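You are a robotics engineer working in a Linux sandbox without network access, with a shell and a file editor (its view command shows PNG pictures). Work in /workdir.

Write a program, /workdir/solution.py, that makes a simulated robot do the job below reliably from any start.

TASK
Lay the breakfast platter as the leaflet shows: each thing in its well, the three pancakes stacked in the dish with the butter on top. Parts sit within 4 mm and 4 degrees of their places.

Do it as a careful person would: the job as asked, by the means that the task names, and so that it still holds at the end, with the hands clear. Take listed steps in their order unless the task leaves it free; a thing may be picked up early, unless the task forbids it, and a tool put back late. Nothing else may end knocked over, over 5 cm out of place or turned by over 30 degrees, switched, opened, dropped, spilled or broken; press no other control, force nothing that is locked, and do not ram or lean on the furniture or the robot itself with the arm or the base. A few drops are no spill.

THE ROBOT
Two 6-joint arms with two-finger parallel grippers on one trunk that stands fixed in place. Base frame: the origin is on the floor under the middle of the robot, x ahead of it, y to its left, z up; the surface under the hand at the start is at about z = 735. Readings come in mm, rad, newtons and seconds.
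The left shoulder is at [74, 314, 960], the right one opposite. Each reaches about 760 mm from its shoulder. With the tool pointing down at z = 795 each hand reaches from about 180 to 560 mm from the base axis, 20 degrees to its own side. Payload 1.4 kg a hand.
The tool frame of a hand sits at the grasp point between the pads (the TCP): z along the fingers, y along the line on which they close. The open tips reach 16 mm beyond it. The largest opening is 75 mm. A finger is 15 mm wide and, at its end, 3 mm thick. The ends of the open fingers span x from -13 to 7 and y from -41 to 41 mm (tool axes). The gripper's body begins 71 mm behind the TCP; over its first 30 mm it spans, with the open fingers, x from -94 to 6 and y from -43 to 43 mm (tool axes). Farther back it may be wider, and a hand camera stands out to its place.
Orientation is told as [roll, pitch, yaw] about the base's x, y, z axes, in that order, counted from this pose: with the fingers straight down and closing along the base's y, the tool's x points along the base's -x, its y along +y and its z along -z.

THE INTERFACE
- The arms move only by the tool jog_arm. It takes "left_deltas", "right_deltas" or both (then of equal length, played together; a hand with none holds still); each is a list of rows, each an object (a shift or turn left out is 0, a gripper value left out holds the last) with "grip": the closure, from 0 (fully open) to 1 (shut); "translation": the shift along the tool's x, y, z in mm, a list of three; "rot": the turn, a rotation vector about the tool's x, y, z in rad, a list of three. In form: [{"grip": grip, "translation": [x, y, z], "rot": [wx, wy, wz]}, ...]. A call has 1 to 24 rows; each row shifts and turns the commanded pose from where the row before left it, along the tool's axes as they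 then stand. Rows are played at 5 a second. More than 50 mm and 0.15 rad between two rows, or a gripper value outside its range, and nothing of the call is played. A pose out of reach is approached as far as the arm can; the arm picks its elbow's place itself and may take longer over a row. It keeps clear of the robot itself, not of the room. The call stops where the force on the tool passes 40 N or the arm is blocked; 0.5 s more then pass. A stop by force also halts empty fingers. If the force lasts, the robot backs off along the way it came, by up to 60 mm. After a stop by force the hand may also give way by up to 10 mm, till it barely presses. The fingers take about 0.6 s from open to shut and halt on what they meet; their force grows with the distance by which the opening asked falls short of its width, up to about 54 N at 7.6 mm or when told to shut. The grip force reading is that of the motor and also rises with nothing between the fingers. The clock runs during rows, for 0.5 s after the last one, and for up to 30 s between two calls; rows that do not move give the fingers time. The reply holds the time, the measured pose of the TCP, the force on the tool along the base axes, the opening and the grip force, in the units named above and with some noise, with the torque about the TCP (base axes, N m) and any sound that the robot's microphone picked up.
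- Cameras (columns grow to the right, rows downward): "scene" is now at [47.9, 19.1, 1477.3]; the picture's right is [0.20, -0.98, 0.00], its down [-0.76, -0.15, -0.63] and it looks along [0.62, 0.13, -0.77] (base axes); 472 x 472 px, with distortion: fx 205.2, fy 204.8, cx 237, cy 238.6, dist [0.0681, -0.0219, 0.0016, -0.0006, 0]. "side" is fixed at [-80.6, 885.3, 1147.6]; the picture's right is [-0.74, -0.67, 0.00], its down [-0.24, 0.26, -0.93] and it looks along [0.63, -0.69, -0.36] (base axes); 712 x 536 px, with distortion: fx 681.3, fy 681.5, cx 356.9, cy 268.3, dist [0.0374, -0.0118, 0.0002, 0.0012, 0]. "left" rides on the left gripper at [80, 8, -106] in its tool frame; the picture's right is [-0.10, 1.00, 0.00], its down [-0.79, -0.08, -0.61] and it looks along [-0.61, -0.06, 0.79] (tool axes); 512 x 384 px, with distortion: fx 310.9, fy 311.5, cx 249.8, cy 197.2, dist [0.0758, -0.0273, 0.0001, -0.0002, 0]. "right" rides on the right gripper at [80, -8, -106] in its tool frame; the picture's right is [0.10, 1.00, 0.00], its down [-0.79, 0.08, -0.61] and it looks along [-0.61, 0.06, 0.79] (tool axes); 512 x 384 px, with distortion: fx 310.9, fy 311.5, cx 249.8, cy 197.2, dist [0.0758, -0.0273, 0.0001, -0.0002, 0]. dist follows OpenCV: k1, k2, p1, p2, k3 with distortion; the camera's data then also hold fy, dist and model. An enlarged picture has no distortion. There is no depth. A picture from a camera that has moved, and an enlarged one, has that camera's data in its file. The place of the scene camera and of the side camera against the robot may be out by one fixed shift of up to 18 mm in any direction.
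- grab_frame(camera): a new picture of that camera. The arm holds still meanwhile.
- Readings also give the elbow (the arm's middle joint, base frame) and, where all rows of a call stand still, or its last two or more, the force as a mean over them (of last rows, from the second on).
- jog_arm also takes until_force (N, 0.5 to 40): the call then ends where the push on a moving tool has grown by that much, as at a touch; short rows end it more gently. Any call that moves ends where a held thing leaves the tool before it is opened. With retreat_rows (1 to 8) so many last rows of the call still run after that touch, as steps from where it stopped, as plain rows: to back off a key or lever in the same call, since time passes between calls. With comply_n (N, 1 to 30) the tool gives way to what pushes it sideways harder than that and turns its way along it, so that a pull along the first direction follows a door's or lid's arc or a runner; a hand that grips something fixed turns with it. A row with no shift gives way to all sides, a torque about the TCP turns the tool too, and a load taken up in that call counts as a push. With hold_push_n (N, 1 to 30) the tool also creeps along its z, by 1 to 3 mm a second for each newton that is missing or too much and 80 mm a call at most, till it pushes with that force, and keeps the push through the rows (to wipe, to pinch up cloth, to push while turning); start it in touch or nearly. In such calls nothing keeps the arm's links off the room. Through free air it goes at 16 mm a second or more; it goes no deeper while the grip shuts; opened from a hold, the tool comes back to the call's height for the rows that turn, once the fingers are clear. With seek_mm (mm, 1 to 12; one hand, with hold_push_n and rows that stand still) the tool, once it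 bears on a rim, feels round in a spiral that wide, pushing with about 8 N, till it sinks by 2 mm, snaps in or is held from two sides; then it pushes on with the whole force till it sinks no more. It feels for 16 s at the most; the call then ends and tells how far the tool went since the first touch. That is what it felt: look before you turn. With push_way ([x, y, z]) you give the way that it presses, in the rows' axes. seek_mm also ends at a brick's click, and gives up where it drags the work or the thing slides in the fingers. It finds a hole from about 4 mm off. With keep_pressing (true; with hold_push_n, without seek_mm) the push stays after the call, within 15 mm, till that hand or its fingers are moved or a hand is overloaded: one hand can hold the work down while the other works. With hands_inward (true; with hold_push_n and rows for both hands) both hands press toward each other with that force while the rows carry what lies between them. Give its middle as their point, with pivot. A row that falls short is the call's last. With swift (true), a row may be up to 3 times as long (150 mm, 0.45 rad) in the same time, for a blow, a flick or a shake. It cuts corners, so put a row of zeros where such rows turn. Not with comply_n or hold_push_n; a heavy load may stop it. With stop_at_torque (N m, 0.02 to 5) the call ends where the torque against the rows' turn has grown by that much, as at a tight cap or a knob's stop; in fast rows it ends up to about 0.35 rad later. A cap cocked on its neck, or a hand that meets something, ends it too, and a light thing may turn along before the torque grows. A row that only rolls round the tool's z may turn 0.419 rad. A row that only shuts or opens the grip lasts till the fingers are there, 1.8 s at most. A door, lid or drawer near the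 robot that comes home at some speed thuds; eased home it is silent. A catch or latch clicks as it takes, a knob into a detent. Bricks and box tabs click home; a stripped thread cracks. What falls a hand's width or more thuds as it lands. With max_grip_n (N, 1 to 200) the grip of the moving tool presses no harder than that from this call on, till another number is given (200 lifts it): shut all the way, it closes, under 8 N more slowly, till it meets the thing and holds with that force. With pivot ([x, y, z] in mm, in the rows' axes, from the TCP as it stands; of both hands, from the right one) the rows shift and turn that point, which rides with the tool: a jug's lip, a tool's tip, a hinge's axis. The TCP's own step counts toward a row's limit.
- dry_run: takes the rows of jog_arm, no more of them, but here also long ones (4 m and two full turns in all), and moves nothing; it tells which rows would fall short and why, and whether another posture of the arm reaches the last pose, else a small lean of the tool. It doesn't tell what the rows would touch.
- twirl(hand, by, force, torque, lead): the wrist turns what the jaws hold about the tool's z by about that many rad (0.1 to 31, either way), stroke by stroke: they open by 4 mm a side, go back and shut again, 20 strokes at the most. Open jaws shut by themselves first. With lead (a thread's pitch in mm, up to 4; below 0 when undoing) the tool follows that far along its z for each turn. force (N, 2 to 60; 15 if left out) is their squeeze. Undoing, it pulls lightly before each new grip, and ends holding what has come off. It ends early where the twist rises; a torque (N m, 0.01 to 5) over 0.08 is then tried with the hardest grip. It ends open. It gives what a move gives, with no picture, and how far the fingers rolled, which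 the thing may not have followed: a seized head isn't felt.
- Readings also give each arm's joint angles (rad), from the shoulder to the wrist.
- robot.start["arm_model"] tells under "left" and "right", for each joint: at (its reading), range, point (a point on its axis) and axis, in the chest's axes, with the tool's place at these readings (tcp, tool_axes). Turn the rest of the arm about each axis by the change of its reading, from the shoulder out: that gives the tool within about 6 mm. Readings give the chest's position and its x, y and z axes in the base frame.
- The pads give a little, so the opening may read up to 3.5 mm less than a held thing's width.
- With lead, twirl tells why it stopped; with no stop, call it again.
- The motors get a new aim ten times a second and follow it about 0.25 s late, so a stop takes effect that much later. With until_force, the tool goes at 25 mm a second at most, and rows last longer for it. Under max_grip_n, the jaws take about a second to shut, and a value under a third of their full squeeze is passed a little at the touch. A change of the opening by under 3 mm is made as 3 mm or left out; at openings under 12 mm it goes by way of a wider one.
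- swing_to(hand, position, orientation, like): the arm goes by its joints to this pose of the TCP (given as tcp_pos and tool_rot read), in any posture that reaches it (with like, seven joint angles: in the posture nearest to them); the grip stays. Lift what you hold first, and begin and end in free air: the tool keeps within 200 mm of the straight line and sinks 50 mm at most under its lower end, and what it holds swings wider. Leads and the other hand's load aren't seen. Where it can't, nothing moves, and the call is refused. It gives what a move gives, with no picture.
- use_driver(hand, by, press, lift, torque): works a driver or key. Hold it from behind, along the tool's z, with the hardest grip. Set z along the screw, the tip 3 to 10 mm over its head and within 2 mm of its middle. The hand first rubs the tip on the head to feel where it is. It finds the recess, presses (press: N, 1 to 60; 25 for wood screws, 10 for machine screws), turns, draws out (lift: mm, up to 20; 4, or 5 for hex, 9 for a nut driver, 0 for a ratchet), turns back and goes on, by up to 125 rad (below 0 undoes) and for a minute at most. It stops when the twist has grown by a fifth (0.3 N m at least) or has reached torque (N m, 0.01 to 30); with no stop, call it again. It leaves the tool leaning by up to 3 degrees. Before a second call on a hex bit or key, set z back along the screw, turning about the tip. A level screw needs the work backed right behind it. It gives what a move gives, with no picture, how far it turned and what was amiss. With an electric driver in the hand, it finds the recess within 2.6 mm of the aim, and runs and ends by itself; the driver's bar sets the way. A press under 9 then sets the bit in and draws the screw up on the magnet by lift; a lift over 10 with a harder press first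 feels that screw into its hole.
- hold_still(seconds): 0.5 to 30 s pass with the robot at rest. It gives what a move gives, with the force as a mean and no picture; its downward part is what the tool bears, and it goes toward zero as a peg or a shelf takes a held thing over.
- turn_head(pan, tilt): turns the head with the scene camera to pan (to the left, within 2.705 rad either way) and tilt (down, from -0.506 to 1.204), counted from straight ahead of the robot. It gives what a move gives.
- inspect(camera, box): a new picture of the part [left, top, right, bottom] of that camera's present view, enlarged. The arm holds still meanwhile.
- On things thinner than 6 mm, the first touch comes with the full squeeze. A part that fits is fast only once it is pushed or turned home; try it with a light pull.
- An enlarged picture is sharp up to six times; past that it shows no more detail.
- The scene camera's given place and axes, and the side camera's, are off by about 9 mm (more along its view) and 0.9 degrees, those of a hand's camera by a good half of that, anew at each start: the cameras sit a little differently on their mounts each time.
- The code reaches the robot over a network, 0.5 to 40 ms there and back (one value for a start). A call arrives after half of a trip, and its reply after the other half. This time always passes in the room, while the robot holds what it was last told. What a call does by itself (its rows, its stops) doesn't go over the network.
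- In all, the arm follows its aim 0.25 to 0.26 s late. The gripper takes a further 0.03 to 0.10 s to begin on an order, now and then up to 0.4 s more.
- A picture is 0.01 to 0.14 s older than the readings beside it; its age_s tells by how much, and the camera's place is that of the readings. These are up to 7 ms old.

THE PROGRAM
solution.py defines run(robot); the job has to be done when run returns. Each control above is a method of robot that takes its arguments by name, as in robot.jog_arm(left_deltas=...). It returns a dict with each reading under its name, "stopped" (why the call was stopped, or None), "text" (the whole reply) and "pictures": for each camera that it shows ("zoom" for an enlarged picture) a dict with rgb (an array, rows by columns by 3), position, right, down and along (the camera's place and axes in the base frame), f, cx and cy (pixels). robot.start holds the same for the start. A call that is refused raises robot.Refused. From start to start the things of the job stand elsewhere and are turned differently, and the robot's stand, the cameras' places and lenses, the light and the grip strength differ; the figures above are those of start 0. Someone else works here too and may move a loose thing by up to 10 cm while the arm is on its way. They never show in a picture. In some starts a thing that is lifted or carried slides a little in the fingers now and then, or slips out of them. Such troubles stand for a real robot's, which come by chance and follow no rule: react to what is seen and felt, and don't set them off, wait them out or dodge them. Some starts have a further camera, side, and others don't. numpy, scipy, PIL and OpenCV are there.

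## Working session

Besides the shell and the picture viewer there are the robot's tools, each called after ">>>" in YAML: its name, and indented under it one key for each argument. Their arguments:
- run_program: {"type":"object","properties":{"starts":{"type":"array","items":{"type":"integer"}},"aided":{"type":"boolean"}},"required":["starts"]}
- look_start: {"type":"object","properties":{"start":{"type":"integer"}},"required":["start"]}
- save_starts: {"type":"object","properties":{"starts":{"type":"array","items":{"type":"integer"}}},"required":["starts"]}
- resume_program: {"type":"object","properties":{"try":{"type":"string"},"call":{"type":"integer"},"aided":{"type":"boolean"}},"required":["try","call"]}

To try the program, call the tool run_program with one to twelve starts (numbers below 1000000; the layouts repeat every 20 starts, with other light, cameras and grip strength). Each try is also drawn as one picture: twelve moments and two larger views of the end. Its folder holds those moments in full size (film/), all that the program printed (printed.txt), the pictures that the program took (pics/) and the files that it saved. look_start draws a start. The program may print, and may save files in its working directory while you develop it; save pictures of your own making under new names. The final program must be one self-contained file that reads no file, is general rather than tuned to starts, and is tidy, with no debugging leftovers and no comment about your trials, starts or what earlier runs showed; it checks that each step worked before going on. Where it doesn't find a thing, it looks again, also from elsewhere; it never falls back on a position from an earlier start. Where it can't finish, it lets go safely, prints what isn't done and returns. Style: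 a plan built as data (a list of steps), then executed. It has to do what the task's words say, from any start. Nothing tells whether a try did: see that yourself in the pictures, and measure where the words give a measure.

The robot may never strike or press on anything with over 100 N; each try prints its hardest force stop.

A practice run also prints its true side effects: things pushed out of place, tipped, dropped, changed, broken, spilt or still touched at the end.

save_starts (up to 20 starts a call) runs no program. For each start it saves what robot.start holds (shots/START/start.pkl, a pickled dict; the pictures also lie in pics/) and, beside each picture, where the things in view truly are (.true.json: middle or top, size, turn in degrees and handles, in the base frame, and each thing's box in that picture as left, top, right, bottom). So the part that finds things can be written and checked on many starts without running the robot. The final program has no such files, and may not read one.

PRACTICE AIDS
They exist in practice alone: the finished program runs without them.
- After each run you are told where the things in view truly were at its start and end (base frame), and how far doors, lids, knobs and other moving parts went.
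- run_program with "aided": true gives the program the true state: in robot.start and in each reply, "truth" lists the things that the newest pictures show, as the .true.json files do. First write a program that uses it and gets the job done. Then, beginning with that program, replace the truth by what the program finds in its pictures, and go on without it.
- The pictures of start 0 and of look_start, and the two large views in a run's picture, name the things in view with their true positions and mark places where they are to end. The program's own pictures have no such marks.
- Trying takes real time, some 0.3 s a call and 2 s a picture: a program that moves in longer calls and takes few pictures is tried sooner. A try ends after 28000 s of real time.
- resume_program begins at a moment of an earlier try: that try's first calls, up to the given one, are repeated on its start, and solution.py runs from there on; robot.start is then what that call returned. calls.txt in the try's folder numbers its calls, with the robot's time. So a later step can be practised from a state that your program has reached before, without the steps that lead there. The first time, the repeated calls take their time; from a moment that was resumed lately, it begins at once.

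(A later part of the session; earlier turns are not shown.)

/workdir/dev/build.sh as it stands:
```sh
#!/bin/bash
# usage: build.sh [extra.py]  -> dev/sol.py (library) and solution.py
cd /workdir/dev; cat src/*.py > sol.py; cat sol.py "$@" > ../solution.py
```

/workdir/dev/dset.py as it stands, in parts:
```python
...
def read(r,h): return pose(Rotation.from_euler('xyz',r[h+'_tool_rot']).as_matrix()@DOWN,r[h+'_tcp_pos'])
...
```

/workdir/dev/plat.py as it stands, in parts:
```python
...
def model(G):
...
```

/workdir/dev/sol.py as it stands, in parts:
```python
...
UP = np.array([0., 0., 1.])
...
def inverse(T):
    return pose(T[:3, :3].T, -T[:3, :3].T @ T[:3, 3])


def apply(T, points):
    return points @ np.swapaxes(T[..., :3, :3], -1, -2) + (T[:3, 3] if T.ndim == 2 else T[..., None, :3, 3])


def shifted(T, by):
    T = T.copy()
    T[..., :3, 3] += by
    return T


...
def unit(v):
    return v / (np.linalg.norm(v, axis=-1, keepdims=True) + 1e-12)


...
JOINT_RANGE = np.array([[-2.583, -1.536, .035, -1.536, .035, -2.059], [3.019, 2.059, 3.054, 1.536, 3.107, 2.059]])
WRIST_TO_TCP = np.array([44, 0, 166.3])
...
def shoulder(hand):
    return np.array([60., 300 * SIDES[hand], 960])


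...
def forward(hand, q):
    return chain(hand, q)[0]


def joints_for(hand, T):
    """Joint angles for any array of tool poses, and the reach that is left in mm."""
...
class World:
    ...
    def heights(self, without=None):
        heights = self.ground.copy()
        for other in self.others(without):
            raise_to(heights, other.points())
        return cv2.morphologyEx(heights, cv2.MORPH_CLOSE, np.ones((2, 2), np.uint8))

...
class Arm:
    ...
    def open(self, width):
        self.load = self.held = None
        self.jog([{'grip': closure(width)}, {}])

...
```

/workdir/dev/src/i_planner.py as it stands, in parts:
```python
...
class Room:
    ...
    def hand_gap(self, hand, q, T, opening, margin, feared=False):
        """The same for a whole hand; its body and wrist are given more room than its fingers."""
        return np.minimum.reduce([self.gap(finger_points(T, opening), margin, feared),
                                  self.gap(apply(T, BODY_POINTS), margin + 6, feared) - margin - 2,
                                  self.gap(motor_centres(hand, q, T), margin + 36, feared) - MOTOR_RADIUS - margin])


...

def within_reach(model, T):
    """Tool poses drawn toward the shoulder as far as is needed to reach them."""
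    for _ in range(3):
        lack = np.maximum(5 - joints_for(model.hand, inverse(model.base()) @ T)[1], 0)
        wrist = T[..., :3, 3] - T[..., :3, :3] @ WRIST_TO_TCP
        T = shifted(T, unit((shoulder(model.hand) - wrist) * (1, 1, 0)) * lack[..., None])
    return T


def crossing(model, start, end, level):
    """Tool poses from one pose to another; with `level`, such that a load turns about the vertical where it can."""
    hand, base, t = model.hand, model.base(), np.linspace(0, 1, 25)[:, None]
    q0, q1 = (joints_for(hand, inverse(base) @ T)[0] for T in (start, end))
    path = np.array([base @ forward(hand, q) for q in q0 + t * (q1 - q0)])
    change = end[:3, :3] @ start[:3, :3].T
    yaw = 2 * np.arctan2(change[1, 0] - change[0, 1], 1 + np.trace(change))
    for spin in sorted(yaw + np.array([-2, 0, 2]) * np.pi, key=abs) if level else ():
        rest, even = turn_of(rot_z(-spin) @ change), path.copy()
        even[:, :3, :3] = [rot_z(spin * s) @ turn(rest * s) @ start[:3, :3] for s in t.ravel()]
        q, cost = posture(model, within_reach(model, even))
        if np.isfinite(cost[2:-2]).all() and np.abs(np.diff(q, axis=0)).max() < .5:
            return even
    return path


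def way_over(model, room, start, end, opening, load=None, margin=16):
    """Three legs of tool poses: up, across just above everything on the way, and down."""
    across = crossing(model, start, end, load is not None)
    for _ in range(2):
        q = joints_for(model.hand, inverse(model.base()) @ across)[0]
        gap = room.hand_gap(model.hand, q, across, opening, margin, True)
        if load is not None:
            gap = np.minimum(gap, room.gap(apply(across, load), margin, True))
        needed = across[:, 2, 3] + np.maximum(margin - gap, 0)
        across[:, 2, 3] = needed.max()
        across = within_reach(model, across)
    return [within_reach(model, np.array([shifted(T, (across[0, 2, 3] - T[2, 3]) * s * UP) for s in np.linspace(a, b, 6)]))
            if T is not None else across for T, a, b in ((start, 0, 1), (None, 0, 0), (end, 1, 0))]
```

```bash
cd /workdir && cat dev/src/g_world.py; cat dev/replay.py; cat dev/vis.py
```

```text
# ---------------------------------------------------------------- the table and what lies on it

CELL = 2.
GRID_CENTRE, GRID_HALF = np.array([480., 0.]), np.array([420., 860.])
GRID = np.dstack(np.meshgrid(*(c + np.arange(-h, h + 1, CELL) for c, h in zip(GRID_CENTRE, GRID_HALF)), indexing='ij'))
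RING_ON_BOARD = (117, -80, 7)
SHAPES['slab'] = Shape(bar(-100, 155, 880, 0, 60, ''))     # the plate on which the arms stand
SLAB_CENTRE = np.array([0., 0., 835.])


def cells(points):
    """Flat indices into a height map."""
    ij = np.clip(((points[..., :2] - GRID[0, 0]) / CELL + .5).astype(np.int32), 0, np.array(GRID.shape[:2], np.int32) - 1)
    return ij[..., 0] * GRID.shape[1] + ij[..., 1]


def disc(radius):
    n = int(round(radius / CELL))
    return (np.hypot(*np.mgrid[-n:n + 1, -n:n + 1]) <= n + .3).astype(np.uint8)


def grid_in(T):
    return (GRID - T[:2, 3]) @ rot_z(heading(T))[:2, :2]


def beyond_rectangle(points, half, corner):
    """How far points lie outside a rectangle with round corners; negative inside."""
    over = np.abs(points) - half + corner
    return np.linalg.norm(np.maximum(over, 0), axis=-1) + np.minimum(over.max(-1), 0) - corner


def raise_to(heights, points):
    np.maximum.at(heights.reshape(-1), cells(points), points[:, 2])


def likeness(tone, colour):
    """How well tones, taken against the wood's, agree with a colour: 0 to 1."""
    mean, spread = np.array(COLOURS[colour], np.float32)
    return 1 / (1 + (((tone - mean) / spread) ** 2).sum(-1) / 6) ** 3


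def wood_tone(view, platter):
    uv = view.project(apply(platter, np.insert(np.mgrid[-100:101:8., -165:166:8.].reshape(2, -1).T, 2, 0, axis=1)))
    tone = sample(view.tone, uv)
    return np.median(tone[view.contains(uv) & wooden(tone)], 0)


@dataclass(eq=False)
class Thing:
    kind: str
    pose: np.ndarray = None     # None while it is lost or in a hand
    placed: bool = False
    views: list = field(default_factory=list)       # pictures of it where it now lies
    last_seen: np.ndarray = None
    failures: list = field(default_factory=list)    # hands and tool poses with which a grasp went wrong

    @property
    def shape(self):
        return SHAPES[self.kind]

    def triangles(self):
        return apply(self.pose, self.shape.vertices)[self.shape.faces]

    def points(self):
        return apply(self.pose, np.vstack([self.shape.points, self.shape.vertices]))


class World:
    """Everything seen so far, in a frame in which the platter is level."""

    def __init__(self, platter):
        self.platter, self.boards, self.fixtures, self.things = platter, [], [], []
        self.slab = Thing('slab', pose(p=SLAB_CENTRE))
        self.wood = {}                                                  # the wood's tone in each camera
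        self.leaflet = np.zeros(GRID.shape[:2], np.float32)             # heights
        self.clutter = np.zeros(GRID.shape[:2], bool)                   # where something unknown may stand
        self.level()

    def level(self):
        """Rebuild the height map of the table, the boards and the platter."""
        ground = np.full(GRID.shape[:2], TABLE, np.float32)
        for board in self.boards:
            ground[beyond_rectangle(grid_in(board), BOARD_HALF, 15) < 0] = BOARD_TOP
        local = grid_in(self.platter)
        ground[beyond_rectangle(local, PLATTER_HALF, 20) < 0] = PLATTER_TOP
        for x, y, r in ROUND_WELLS.values():
            ground[np.linalg.norm(local - (x, y), axis=-1) < r] = PLATTER_TOP - WELL_DEPTH
        for x, y, a, b in SLOTS.values():
            ground[(np.abs(local - (x, y)) < (a, b)).all(-1)] = PLATTER_TOP - WELL_DEPTH
        for fixture in self.fixtures:
            raise_to(ground, fixture.points())
        self.ground = ground
        front = np.mean([board[0, 3] - BOARD_HALF[0] for board in self.boards] or [self.platter[0, 3] - 170])
        self.on_table = (GRID[..., 0] > max(front, 190)).reshape(-1)

    def others(self, thing=None):
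        return [other for other in self.things if other is not thing and other.pose is not None]

    def heights(self, without=None):
        heights = self.ground.copy()
        for other in self.others(without):
            raise_to(heights, other.points())
        return cv2.morphologyEx(heights, cv2.MORPH_CLOSE, np.ones((2, 2), np.uint8))

    def hiding(self, view, centre, radius, without=None):
        """The triangles of whatever may stand between a camera and a ball."""
        eye = view.pose[:3, 3]
        way = unit(centre - eye)
        near = [other for other in self.others(without)
                if np.linalg.norm(np.cross(other.pose[:3, 3] - eye, way)) < radius + other.shape.radius]
        return view.blockers + [other.triangles() for other in near + [self.slab]]

    def tones(self, view, uv=None):
        return (view.tone if uv is None else sample(view.tone, uv)) - self.wood[view.camera]

    def find_boards(self, view):
        tone, covered, _ = plan_view(view, self.tones(view), BOARD_TOP, GRID_CENTRE, GRID_HALF, CELL)
        evidence = (likeness(tone, 'green') - likeness(tone, 'wood')) * covered
        self.boards = []
        for side in (1, -1):
            best, n = (0,), 105
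            for yaw in np.arange(-12, 12.1, 1.) * DEG:
                local = np.mgrid[-n:n + 1, -n:n + 1].transpose(1, 2, 0) * CELL @ rot_z(yaw)[:2, :2]
                beyond = (np.abs(local) - BOARD_HALF).max(-1)
                template = (np.clip(-beyond, -1, 1) * (beyond < 16)).astype(np.float32)
                score = cv2.filter2D(evidence, -1, template) * (side * grid_in(self.platter)[..., 1] > 200)
                if score.max() > best[0]:
                    best = (score.max(), pose(rot_z(yaw), (*GRID.reshape(-1, 2)[score.argmax()], BOARD_TOP)))
            if best[0] > 4000:
                self.boards.append(best[1])
                if side > 0:
                    self.fixtures = [Thing('ring', best[1] @ pose(p=RING_ON_BOARD))]
        self.level()

    def find_leaflet(self, view):
        """The leaflet leans back from its lower edge, which is where paper begins behind the platter."""
        tone, covered, points = plan_view(view, self.tones(view), TABLE, self.platter[:2, 3] + (290, 0), (170, 340), CELL)
        paper = ((tone[..., 1] > -.08) & (tone[..., 2] < -.26) & covered).astype(np.uint8)
        paper = cv2.morphologyEx(paper, cv2.MORPH_OPEN, np.ones((2, 9), np.uint8))
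        front = points[paper.argmax(0), np.arange(paper.shape[1]), :2][paper.any(0)]
        best = (60, None)
        for yaw in np.arange(-30, 30.1, .5) * DEG:
            local = front @ rot_z(yaw)[:2, :2]
            agree = np.abs(local[:, :1] - local[:, 0]) < 2.5
            row = agree[agree.sum(1).argmax()] if len(front) else agree
            if row.sum() > best[0]:
                best = (row.sum(), pose(rot_z(yaw), (*front[row].mean(0), TABLE)))
        edge = best[1] if best[1] is not None else self.platter @ pose(p=(170, 0, 0))
        local = grid_in(edge)
        within = (local[..., 0] > -2) & (np.abs(local[..., 1]) < 240)
        self.leaflet = np.where(within, TABLE + np.minimum(8 + 1.5 * local[..., 0], 270), 0).astype(np.float32)
        self.leaflet_edge = edge

    def find_clutter(self, view):
        """Mark sharp outlines that belong to nothing known."""
        tone, covered, _ = plan_view(view, self.tones(view), TABLE, GRID_CENTRE, GRID_HALF, CELL)
        steep = np.linalg.norm(np.stack(np.gradient(tone, axis=(0, 1)), -1) * CONTRAST[:, None], axis=-2)
        odd = ((steep * (.6, 1)).max(-1) > .07) | (likeness(tone, 'wood') < .03) | ~covered
        known = (self.ground > TABLE).astype(np.uint8)
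        for thing in self.others():
            known.reshape(-1)[cells(view.on_plane(view.project(thing.points()), TABLE))] = 1
        odd &= (cv2.dilate(known, disc(18)) == 0) & (GRID[..., 0] > 260) & (np.abs(grid_in(self.platter)[..., 1]) > 340)
        odd &= cv2.erode(self.on_table.reshape(odd.shape).astype(np.uint8), disc(20)) > 0
        self.clutter = cv2.morphologyEx(odd.astype(np.uint8), cv2.MORPH_CLOSE, disc(16)) > 0

    # -- measuring things

    def resting(self, thing):
        """A prior that makes a thing touch what is under it, and lie flat where that is flat."""
        heights = self.heights(thing)
        floor, bumps = cv2.erode(heights, disc(4)).reshape(-1), cv2.dilate(heights, disc(2)).reshape(-1)

        def prior(T):
            points = apply(T, thing.shape.points[:1500])
            under = cells(points)
            gap = np.clip(0, (points[:, 2] - bumps[under]).min(), (points[:, 2] - floor[under]).min())
            firm = 1 / (1.2 + (points[:, 2] - floor[under]).min() - (points[:, 2] - bumps[under]).min())
            up = T[2, :3]
            faces = np.vstack([np.eye(3), -np.eye(3)]) if thing.kind in BOXES else np.array([UP, -UP, unit(up * (1, 1, 0))])
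            lean = np.cross(T[:3, :3] @ faces[(faces @ up).argmax()], UP)
            flat = bumps[under].max() - floor[under].min() < 1 and np.linalg.norm(lean) < .35
            stiff = 0 if thing.kind == 'egg' else 1 / DEG if flat else .2 / DEG if thing.kind in RIVALS else .04 / DEG
            return np.diag([0, 0, firm, stiff, stiff, 0]), np.r_[0, 0, -gap * firm, stiff * lean]
        return prior

    def mark_wells(self, view):
        """Keep the wells' rims from being taken for the outlines of things."""
        view.taken = np.zeros(view.rgb.shape[:2], np.uint8)
        for x, y, r in ROUND_WELLS.values():
            a = around(60)
            rim = apply(self.platter, np.c_[x + r * np.cos(a), y + r * np.sin(a), 0 * a])
            uv = view.project(rim)
            if view.contains(uv, -200).all():
                width = int(2 + 1.2 / view.mm_per_pixel(rim).mean())
                cv2.polylines(view.taken, [np.round(uv).astype(np.int32)], True, 1, width)

    def fit(self, thing, T, views, reaches, prior, shape=None):
        """Fit a thing's outline; the result also has `grade`, 0 to 1, for outline and colours together."""
        shape = shape or thing.shape
        hiding = {view: self.hiding(view, T[:3, 3], shape.radius, thing) for view in views}
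        fit = fit_edges(T, views, lambda T, view: (*outline(shape, T, view, hiding[view]), None), reaches, prior)
        points, colours = apply(fit.pose, shape.points[:400]), shape.colours[shape.point_face[:400]]
        grades = []
        for view, match in zip(views, fit.match):
            seen = view.sees(points, hiding[view] + [apply(fit.pose, shape.vertices)[shape.faces]])
            tone = self.tones(view, view.project(points))
            likes = [likeness(tone[seen & (colours == c)], c) for c in set(colours)]
            weights = [min(len(like), 12) for like in likes]
            colour = sum(w * like.mean() for w, like in zip(weights, likes) if w) / max(sum(weights), 1)
            grades.append(match * min(1., colour / .5))
        fit.grade = float(np.dot(grades, fit.sight) / max(sum(fit.sight), .3))
        fit.merit = fit.grade + .5 * fit.closeness
        return fit

    def unexplained(self, view, without=None):
        """The pixels that show the table's working area, less the things known there."""
        small = np.dstack(np.meshgrid(*(np.arange(0, n, 4.) for n in view.size)))
        spots = view.on_plane(small, PLATTER_TOP + 5)
        local = np.abs(apply(inverse(self.platter), spots) - (60, 0, 0))
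        inside = (local[..., 0] < 270) & (local[..., 1] < 600) & (self.leaflet.reshape(-1)[cells(spots)] < TABLE + 60)
        inside[inside] = view.sees(spots[inside], view.blockers + [self.slab.triangles()])
        mask = cv2.resize(inside.astype(np.uint8), tuple(view.size), interpolation=cv2.INTER_NEAREST)
        for other in self.others(without):
            uv = view.project(apply(other.pose, other.shape.vertices))
            if view.contains(uv).any():
                cv2.fillConvexPoly(mask, cv2.convexHull(uv.astype(np.int32)), 0)
        return mask

    def candidates(self, thing, view, near=None, count=7):
        """Spots on the table where the picture suggests this thing."""
        tone, colour = self.tones(view), LOOKS[thing.kind][0]
        like = likeness(tone, colour)
        if colour != 'shell':
            like /= like + likeness(tone, 'wood') + likeness(tone, 'green') + .1
        like *= self.unexplained(view, thing)
        z = BOARD_TOP + min(thing.shape.height / 2, 20)
        score, covered, points = plan_view(view, like, z, GRID_CENTRE, GRID_HALF, 2 * CELL)
        blur = {'dish': 28, 'lid': 4, 'butter': 6, 'fork': 8, 'spoon': 8}.get(thing.kind, 11)
        score = cv2.GaussianBlur(score * covered, (0, 0), blur / (2 * CELL))
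        if near is not None:
            score *= np.linalg.norm(points[..., :2] - near[:2], axis=-1) < 160
        if thing.kind == 'egg':
            score[score < .3] = 0
            score[score > 0] *= roundness(view, points[score > 0], 23)
        peaks = np.flatnonzero((score == cv2.dilate(score, disc(8))) & (score > .2 * score.max()) & (score > .02))
        return points.reshape(-1, 3)[peaks[np.argsort(-score.reshape(-1)[peaks])[:count]]]

    def guesses(self, thing, view, spot, attitudes, count=3):
        """The poses near a spot at which the thing's colours and outline roughly agree with the picture."""
        shape, eye = thing.shape, view.pose[:3, 3]
        floor = cv2.erode(self.heights(thing), disc(6)).reshape(-1)
        frame = aligning(UP, unit(spot - eye))
        play, distance = int(6 + shape.radius / 4) * 2, np.linalg.norm(spot - eye)
        n = int(shape.radius * 1.6 + play)
        patch = spot + np.insert(np.mgrid[-n:n + 1, -n:n + 1].transpose(1, 2, 0), 2, 0, axis=-1) @ frame.T
        tone = self.tones(view, view.project(patch))
        slope_a, slope_b = np.gradient(tone * CONTRAST, axis=(0, 1))
        energy = (slope_a ** 2 + slope_b ** 2).sum(-1)
        doubled = np.dstack([(slope_a ** 2 - slope_b ** 2).sum(-1), 2 * (slope_a * slope_b).sum(-1)]) / (energy + .002)[..., None]
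        doubled = cv2.GaussianBlur(doubled, (0, 0), 1.5).reshape(-1, 2)
        names = sorted(set(shape.colours))
        likes = np.array([cv2.GaussianBlur(likeness(tone, c), (0, 0), 1).ravel() for c in names])
        steps = np.mgrid[-play:play + 1:2, -play:play + 1:2].reshape(2, -1).T
        own, colours = shape.points[:260], shape.colours[shape.point_face[:260]]

        def to_patch(points):
            d = (points - eye) @ frame
            return d[:, :2] / d[:, 2:] * distance

        def indices(points):
            ij = np.clip(np.round(to_patch(points)).astype(int) + n + steps[:, None], 0, 2 * n)
            return ij[..., 0] * (2 * n + 1) + ij[..., 1]

        def settle(T, through):
            """T slid along a camera ray until it rests."""
            for _ in range(2):
                points = apply(T, own)
                T = shifted(T, -through / through[2] * (points[:, 2] - floor[cells(points)]).min())
            return T

        found = []
        for R in attitudes:
            key = own[(colours == LOOKS[thing.kind][0]) & (shape.normals[shape.point_face[:260]] @ R.T @ frame[:, 2] < 0)]
            T = settle(pose(R, spot - R @ (key.mean(0) if len(key) else np.zeros(3))), frame[:, 2])
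            seen = view.sees(apply(T, own), [apply(T, shape.vertices)[shape.faces]])
            points, along, _ = outline(shape, T, view, count=70)
            if seen.sum() < 10 or len(points) < 10:
                continue
            angle = 2 * np.arctan2(*(to_patch(points + along) - to_patch(points)).T[::-1])
            edge = -(doubled[indices(points)] * np.c_[np.cos(angle), np.sin(angle)]).sum(-1).mean(1)
            score = 2 * edge + likes[np.searchsorted(names, colours[seen]), indices(apply(T, own[seen]))].mean(1)
            step = frame[:, :2] @ steps[score.argmax()] * np.linalg.norm(T[:3, 3] - eye) / distance
            found.append((score.max(), settle(shifted(T, step), frame[:, 2])))
        return [T for _, T in sorted(found, key=lambda pair: -pair[0])[:count]]

    def search(self, thing, view, near=None):
        """The best fit of a lost thing anywhere in a picture, or near a point; None if there is none."""
        best, prior, reaches = None, self.resting(thing), (4, 3, 2, 1.5, 1)
        self.mark_wells(view)
        spots = self.candidates(thing, view, near)
        for attitudes, handicap in zip(LOOKS[thing.kind][1:], (0, .2)):
            for spot in spots:
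                for T in self.guesses(thing, view, spot, attitudes):
                    fit = self.fit(thing, T, [view], reaches, prior)
                    if thing.kind in RIVALS and fit.grade > .4:
                        if self.fit(thing, fit.pose, [view], reaches[2:], prior, SHAPES[RIVALS[thing.kind]]).grade > fit.grade:
                            continue
                    fit.merit -= handicap
                    if best is None or fit.merit > best.merit:
                        best = fit
                if best and best.grade > SURE:
                    break
            if best and best.grade > LIKELY:
                break
        return best

    def refine(self, thing, T, views, prior):
        """The best fit to several pictures among the poses that look much like T."""
        if thing.kind == 'cup':
            T = self.fit(thing, T, views, (3, 2, 1.5), prior, SHAPES['bare cup']).pose
            T = max((T @ pose(rot_z(a)) for a in around(60)), key=lambda T: self.handle_evidence(thing, T, views))
        starts = [T @ pose(R) for R in FLAT + LOOKALIKES.get(thing.kind, [])]
        fits = sorted((self.fit(thing, T, views, (5, 3, 2), prior) for T in starts), key=lambda fit: -fit.merit)
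        return max((self.fit(thing, fit.pose, views, (2, 1.5, 1, 1), prior) for fit in fits[:3]), key=lambda fit: fit.merit)

    def handle_evidence(self, cup, T, views):
        """Each bit of the handle's outline counts for this pose if the pictures show it, and against if not."""
        total = 0.
        for view in views:
            hiding = self.hiding(view, T[:3, 3], cup.shape.radius, cup)
            points, along, _ = outline(cup.shape, T, view, hiding, 260)
            handle = np.linalg.norm(apply(inverse(T), points)[:, :2], axis=1) > 31
            if handle.sum() > 1:
                _, offset, clear = find_edges(view, points[handle], along[handle], 1.5)
                blue = likeness(self.tones(view, view.project(points[handle])), 'blue')
                total += (clear * np.exp(-offset ** 2 / 3) * (.7 + .3 * (blue > .02)) - .35).sum()
        return total

    def move_platter(self, T):
        """Take over a new level pose of the platter; what stands on it goes along."""
        T = pose(rot_z(heading(T)), (*T[:2, 3], PLATTER_TOP))
        for thing in self.others():
            if self.on_platter(thing.pose):
                thing.pose, thing.views = T @ inverse(self.platter) @ thing.pose, []
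        self.platter = T
        self.level()

    def on_platter(self, T, margin=0.):
        return beyond_rectangle(apply(inverse(self.platter), T[:3, 3])[:2], PLATTER_HALF, 20) < margin


RIVALS = {'fork': 'spoon', 'spoon': 'fork'}
SURE, LIKELY = .88, .75


def roundness(view, centres, radius):
    """How much of the outline of a ball at each of these centres shows in the picture."""
    scale = 1 / np.median(view.mm_per_pixel(centres)) if len(centres) else 1
    slope_v, slope_u = np.gradient(view.tone * CONTRAST, axis=(0, 1))
    energy = (slope_u ** 2 + slope_v ** 2).sum(-1)
    doubled = np.dstack([(slope_u ** 2 - slope_v ** 2).sum(-1), 2 * (slope_u * slope_v).sum(-1)]) / (energy + .0008 / scale ** 2)[..., None]
    doubled = cv2.GaussianBlur(doubled, (0, 0), 2 * scale)
    way = unit(centres - view.pose[:3, 3])
    first = unit(np.cross(way, (0, 1, 0)))
    a = around(24)[:, None]
    uv = view.project(centres[:, None] + radius * (np.cos(a) * first[:, None] + np.sin(a) * np.cross(way, first)[:, None]))
    out = unit(uv - uv.mean(1, keepdims=True))
    weights = np.stack([out[..., 0] ** 2 - out[..., 1] ** 2, 2 * out[..., 0] * out[..., 1]], -1)
    parts = [(sample(doubled, uv[i:i + 30000]) * weights[i:i + 30000]).sum(-1).mean(1) for i in range(0, len(uv), 30000)]
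    return np.maximum(np.concatenate(parts + [[]]), 0)

"""python replay.py RUNDIR [ncalls]: run the present code on the logged replies"""
import sys,pickle,cv2,os,glob
sys.path.insert(0,'/workdir')
class Stop(BaseException): pass
class Fake:
    class Refused(Exception): pass
    def __init__(s,d,n=10**9):
        s.start,s.calls=pickle.load(open(glob.glob(f'/workdir/runs/{d}*')[0]+'/calls.pkl','rb')); s.i=0; s.n=min(n,len(s.calls))
    def __getattr__(s,name):
        def call(**k):
            if s.i>=s.n: raise Stop()
            n,k0,r=s.calls[s.i]
            if n!=name: print('DIVERGED at',s.i,n,name); raise Stop()
            s.i+=1
            if 'refused' in r: raise s.Refused(r['refused'])
            return dict(r,pictures={c:dict(p,rgb=cv2.imdecode(p['rgb'],1)) for c,p in r['pictures'].items()})
        return call
def replay(d,n=10**9,own=True):
    """returns (module namespace, dict of frames' locals by function name)"""
    src=open(glob.glob(f'/workdir/runs/{d}*')[0]+'/solution.py' if own else '/workdir/solution.py').read()
    import types; S=types.ModuleType('S'); sys.modules['S']=S; exec(compile(src,'S','exec'),S.__dict__); S.REPLAY=True; fr={}
    try: S.run(Fake(d,n))
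    except Stop as e:
        tb=e.__traceback__
        while tb: fr[tb.tb_frame.f_code.co_name]=tb.tb_frame.f_locals; tb=tb.tb_next
    return S,fr
if __name__=='__main__':
    S,fr=replay(sys.argv[1],int(sys.argv[2]) if len(sys.argv)>2 else 10**9,False); print('\n'.join(S.LINES))
import cv2,numpy as np
def sheet(ims,cols,name,w=None,labels=None):
    out=[]
    for i,im in enumerate(ims):
        im=np.ascontiguousarray(im)
        if w: im=cv2.resize(im,(w,int(im.shape[0]*w/im.shape[1])),interpolation=cv2.INTER_AREA if w<im.shape[1] else cv2.INTER_CUBIC)
        if labels is not None: cv2.putText(im,str(labels[i]),(4,16),0,.5,(255,255,0),1,cv2.LINE_AA)
        out.append(im)
    H=max(i.shape[0] for i in out); W=max(i.shape[1] for i in out)
    rows=-(-len(out)//cols); S=np.zeros((rows*H,cols*W,3),np.uint8)
    for i,im in enumerate(out): S[i//cols*H:i//cols*H+im.shape[0],i%cols*W:i%cols*W+im.shape[1]]=im
    cv2.imwrite('/workdir/pics/'+name+'.png',S[...,::-1])
```

```bash
cd /workdir && python - <<'E'
import re
p='dev/src/i_planner.py'; s=open(p).read()
old=s[s.index('def within_reach'):s.index('def crossing')]
new='''def within_reach(model, T):
    """Tool poses drawn toward the shoulder, and turned at the wrist, as far as is needed to reach them."""
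    base = model.base()
    for _ in range(3):
        lack = np.maximum(5 - joints_for(model.hand, inverse(base) @ T)[1], 0)
        wrist = T[..., :3, 3] - T[..., :3, :3] @ WRIST_TO_TCP
        T = shifted(T, unit((shoulder(model.hand) - wrist) * (1, 1, 0)) * lack[..., None])
    q = np.clip(joints_for(model.hand, inverse(base) @ T)[0], *(JOINT_RANGE + model.values[2] + [[.06], [-.06]]))
    return base @ np.array([forward(model.hand, row) for row in q.reshape(-1, 6)]).reshape(T.shape)


'''
s=s.replace(old,new)
old=s[s.index('def way_over'):]
new='''def arch(heights):
    """The lowest curve over these heights that does not sag anywhere."""
    i, j, k = np.ogrid[(slice(len(heights)),) * 3]
    chords = heights[i] + (heights[j] - heights[i]) * (k - i) / np.maximum(j - i, 1)
    return np.where((i <= k) & (k <= j), chords, -np.inf).max((0, 1))


def way_over(model, room, start, end, opening, load=None, margin=16):
    """Three legs of tool poses: up, across just above everything on the way, and down."""
    across = crossing(model, start, end, load is not None)
    for _ in range(2):
        q = joints_for(model.hand, inverse(model.base()) @ across)[0]
        gap = room.hand_gap(model.hand, q, across, opening, margin, True)
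        if load is not None:
            gap = np.minimum(gap, room.gap(apply(across, load), margin, True))
        needed = across[:, 2, 3] + np.maximum(margin - gap, 0)
        across[:, 2, 3] = arch(needed)
        across = within_reach(model, across)
    up, down = (within_reach(model, np.array([shifted(T, z * UP) for z in np.linspace(0, top[2, 3] - T[2, 3], 6)]))
                for T, top in ((start, across[0]), (end, across[-1])))
    return [up, across, down[::-1]]
'''
s=s.replace(old,new)
open(p,'w').write(s)
E
bash dev/build.sh hook.py; tail -5 runs/011_start1/log.txt; cat runs/011_start1/calls.txt | cut -c1-150 | head -50; ls runs/011_start1
```

```text
  File "solution.py", line 1355, in play
    raise Trouble(f'the {self.hand} arm stopped: {self.reply["stopped"] or "out of reach"}')
<run_path>.Trouble: the left arm stopped: out of reach

[39] end real 77
1 1.1 s turn_head
2 5.7 s jog_arm
3 9.4 s jog_arm
4 9.4 s inspect
5 9.4 s inspect
6 9.5 s inspect
7 9.5 s inspect
8 9.5 s inspect
9 9.5 s inspect
10 25.8 s jog_arm
11 30.7 s jog_arm
12 30.7 s grab_frame
13 36.0 s jog_arm
14 41.1 s jog_arm
15 41.1 s grab_frame
16 44.7 s jog_arm
17 44.7 s grab_frame
18 49.4 s jog_arm
19 53.7 s jog_arm
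20 58.0 s jog_arm
21 58.0 s grab_frame
22 61.3 s jog_arm
23 64.4 s jog_arm
24 64.4 s grab_frame
25 69.5 s jog_arm
26 69.5 s grab_frame
27 73.2 s jog_arm
28 76.7 s jog_arm
29 76.7 s grab_frame
30 81.5 s jog_arm
31 86.3 s jog_arm
32 86.3 s grab_frame
33 91.2 s jog_arm
34 95.9 s jog_arm
35 95.9 s grab_frame
36 101.2 s jog_arm
37 106.3 s jog_arm
38 106.3 s grab_frame
39 107.7 s jog_arm
calls.pkl
calls.txt
film
film.png
log.txt
pics
printed.txt
solution.py
```

>>> run_program:
  starts: [1]

```text
start 1: the program ran to its end; ended at 2493 s after 916 calls; force stops 0; side effects: none; picture: runs/012_start1/film.png
truly, at the start (base frame, mm): breakfast platter middle [415.0, 25.0, 742.0], turned -90.0 degrees; blue pancake dish middle [497.0, 385.0, 756.0], turned -48.0 degrees; mini pancake middle [347.0, 433.0, 755.0], turned -93.0 degrees; mini pancake middle [336.0, 341.0, 755.0], turned -23.0 degrees; mini pancake middle [261.0, 487.0, 754.0], turned -85.0 degrees; butter cube middle [246.0, 271.0, 750.0], turned 105.0 degrees; white egg cup middle [431.0, 250.0, 762.0], turned 62.0 degrees; boiled egg middle [340.0, 221.0, 763.0], turned 46.0 degrees; blue coffee cup middle [515.0, -236.0, 772.0], turned -122.0 degrees; corked syrup cruet middle [390.0, -387.0, 788.0], turned 31.0 degrees; white jam pot middle [547.0, -414.0, 763.0], turned -60.0 degrees; jam pot lid middle [322.0, -392.0, 756.0], turned 85.0 degrees; rolled red napkin middle [341.0, -206.0, 759.0], turned -92.0 degrees; dessert fork middle [339.0, -266.0, 751.0], turned -90.0 degrees; egg spoon middle [337.0, -322.0, 751.0], turned -94.0 degrees; green prep board middle [400.0, -296.0, 739.0], turned -92.0 degrees
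truly, at the end (base frame, mm): breakfast platter middle [416.0, 25.0, 742.0], turned -90.0 degrees; blue pancake dish middle [375.0, 24.0, 758.0], turned -9.0 degrees; mini pancake middle [345.0, 433.0, 755.0], turned -92.0 degrees; mini pancake middle [329.0, 341.0, 755.0], turned -22.0 degrees; mini pancake middle [264.0, 491.0, 753.0], turned -83.0 degrees; butter cube middle [317.0, 254.0, 750.0], turned 89.0 degrees; white egg cup middle [477.0, -111.0, 764.0], turned -16.0 degrees; boiled egg middle [477.0, -111.0, 800.0], turned -110.0 degrees; blue coffee cup middle [354.0, -125.0, 774.0], turned -92.0 degrees; corked syrup cruet middle [489.0, -17.0, 790.0], turned 179.0 degrees; white jam pot middle [490.0, 64.0, 765.0], turned -21.0 degrees; jam pot lid middle [489.0, 64.0, 792.0], turned 124.0 degrees; rolled red napkin middle [394.0, 170.0, 762.0], turned -90.0 degrees; dessert fork middle [380.0, 117.0, 756.0], turned -90.0 degrees; egg spoon middle [470.0, -213.0, 755.0], turned 172.0 degrees; green prep board middle [381.0, 357.0, 746.0], turned -93.0 degrees
pancake: the fingers did not close on the pancake as expected
pancake: the fingers did not close on the pancake as expected
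pancake: the fingers did not close on the pancake as expected
pancake: the fingers did not close on the pancake as expected
pancake: the fingers did not close on the pancake as expected
pancake: the fingers did not close on the pancake as expected
pancake: the fingers did not close on the pancake as expected
pancake: the fingers did not close on the pancake as expected
pancake: the fingers did not close on the pancake as expected
pancake: the fingers did not close on the pancake as expected
pancake: the fingers did not close on the pancake as expected
pancake: the fingers did not close on the pancake as expected
pancake: the fingers did not close on the pancake as expected
pancake: the fingers did not close on the pancake as expected
pancake: the fingers did not close on the pancake as expected
pancake: the fingers did not close on the pancake as expected
pancake: the fingers did not close on the pancake as expected
pancake: the fingers did not close on the pancake as expected
butter: no way to move the butter
butter: no way to move the butter
butter: no way to move the butter
butter: no way to move the butter
napkin: the napkin cannot be put down as it is held
napkin: no way to move the napkin
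napkin: no way to move the napkin
napkin: no way to move the napkin
napkin: no way to move the napkin
spoon: the spoon cannot be put down as it is held
spoon: the spoon is nowhere to be seen
spoon: the spoon is nowhere to be seen
spoon: the spoon is nowhere to be seen
spoon: the spoon is nowhere to be seen
fork: the fork cannot be put down as it is held
fork: the fork cannot be put down as it is held
fork: the left arm stopped: stopped in row 5 (left hand): the held thing left the tool; the commanded pose is now the measured one
fork: the fork cannot be put down as it is held
fork: the fork cannot be put down as it is held
fork: the fork cannot be put down as it is held
```

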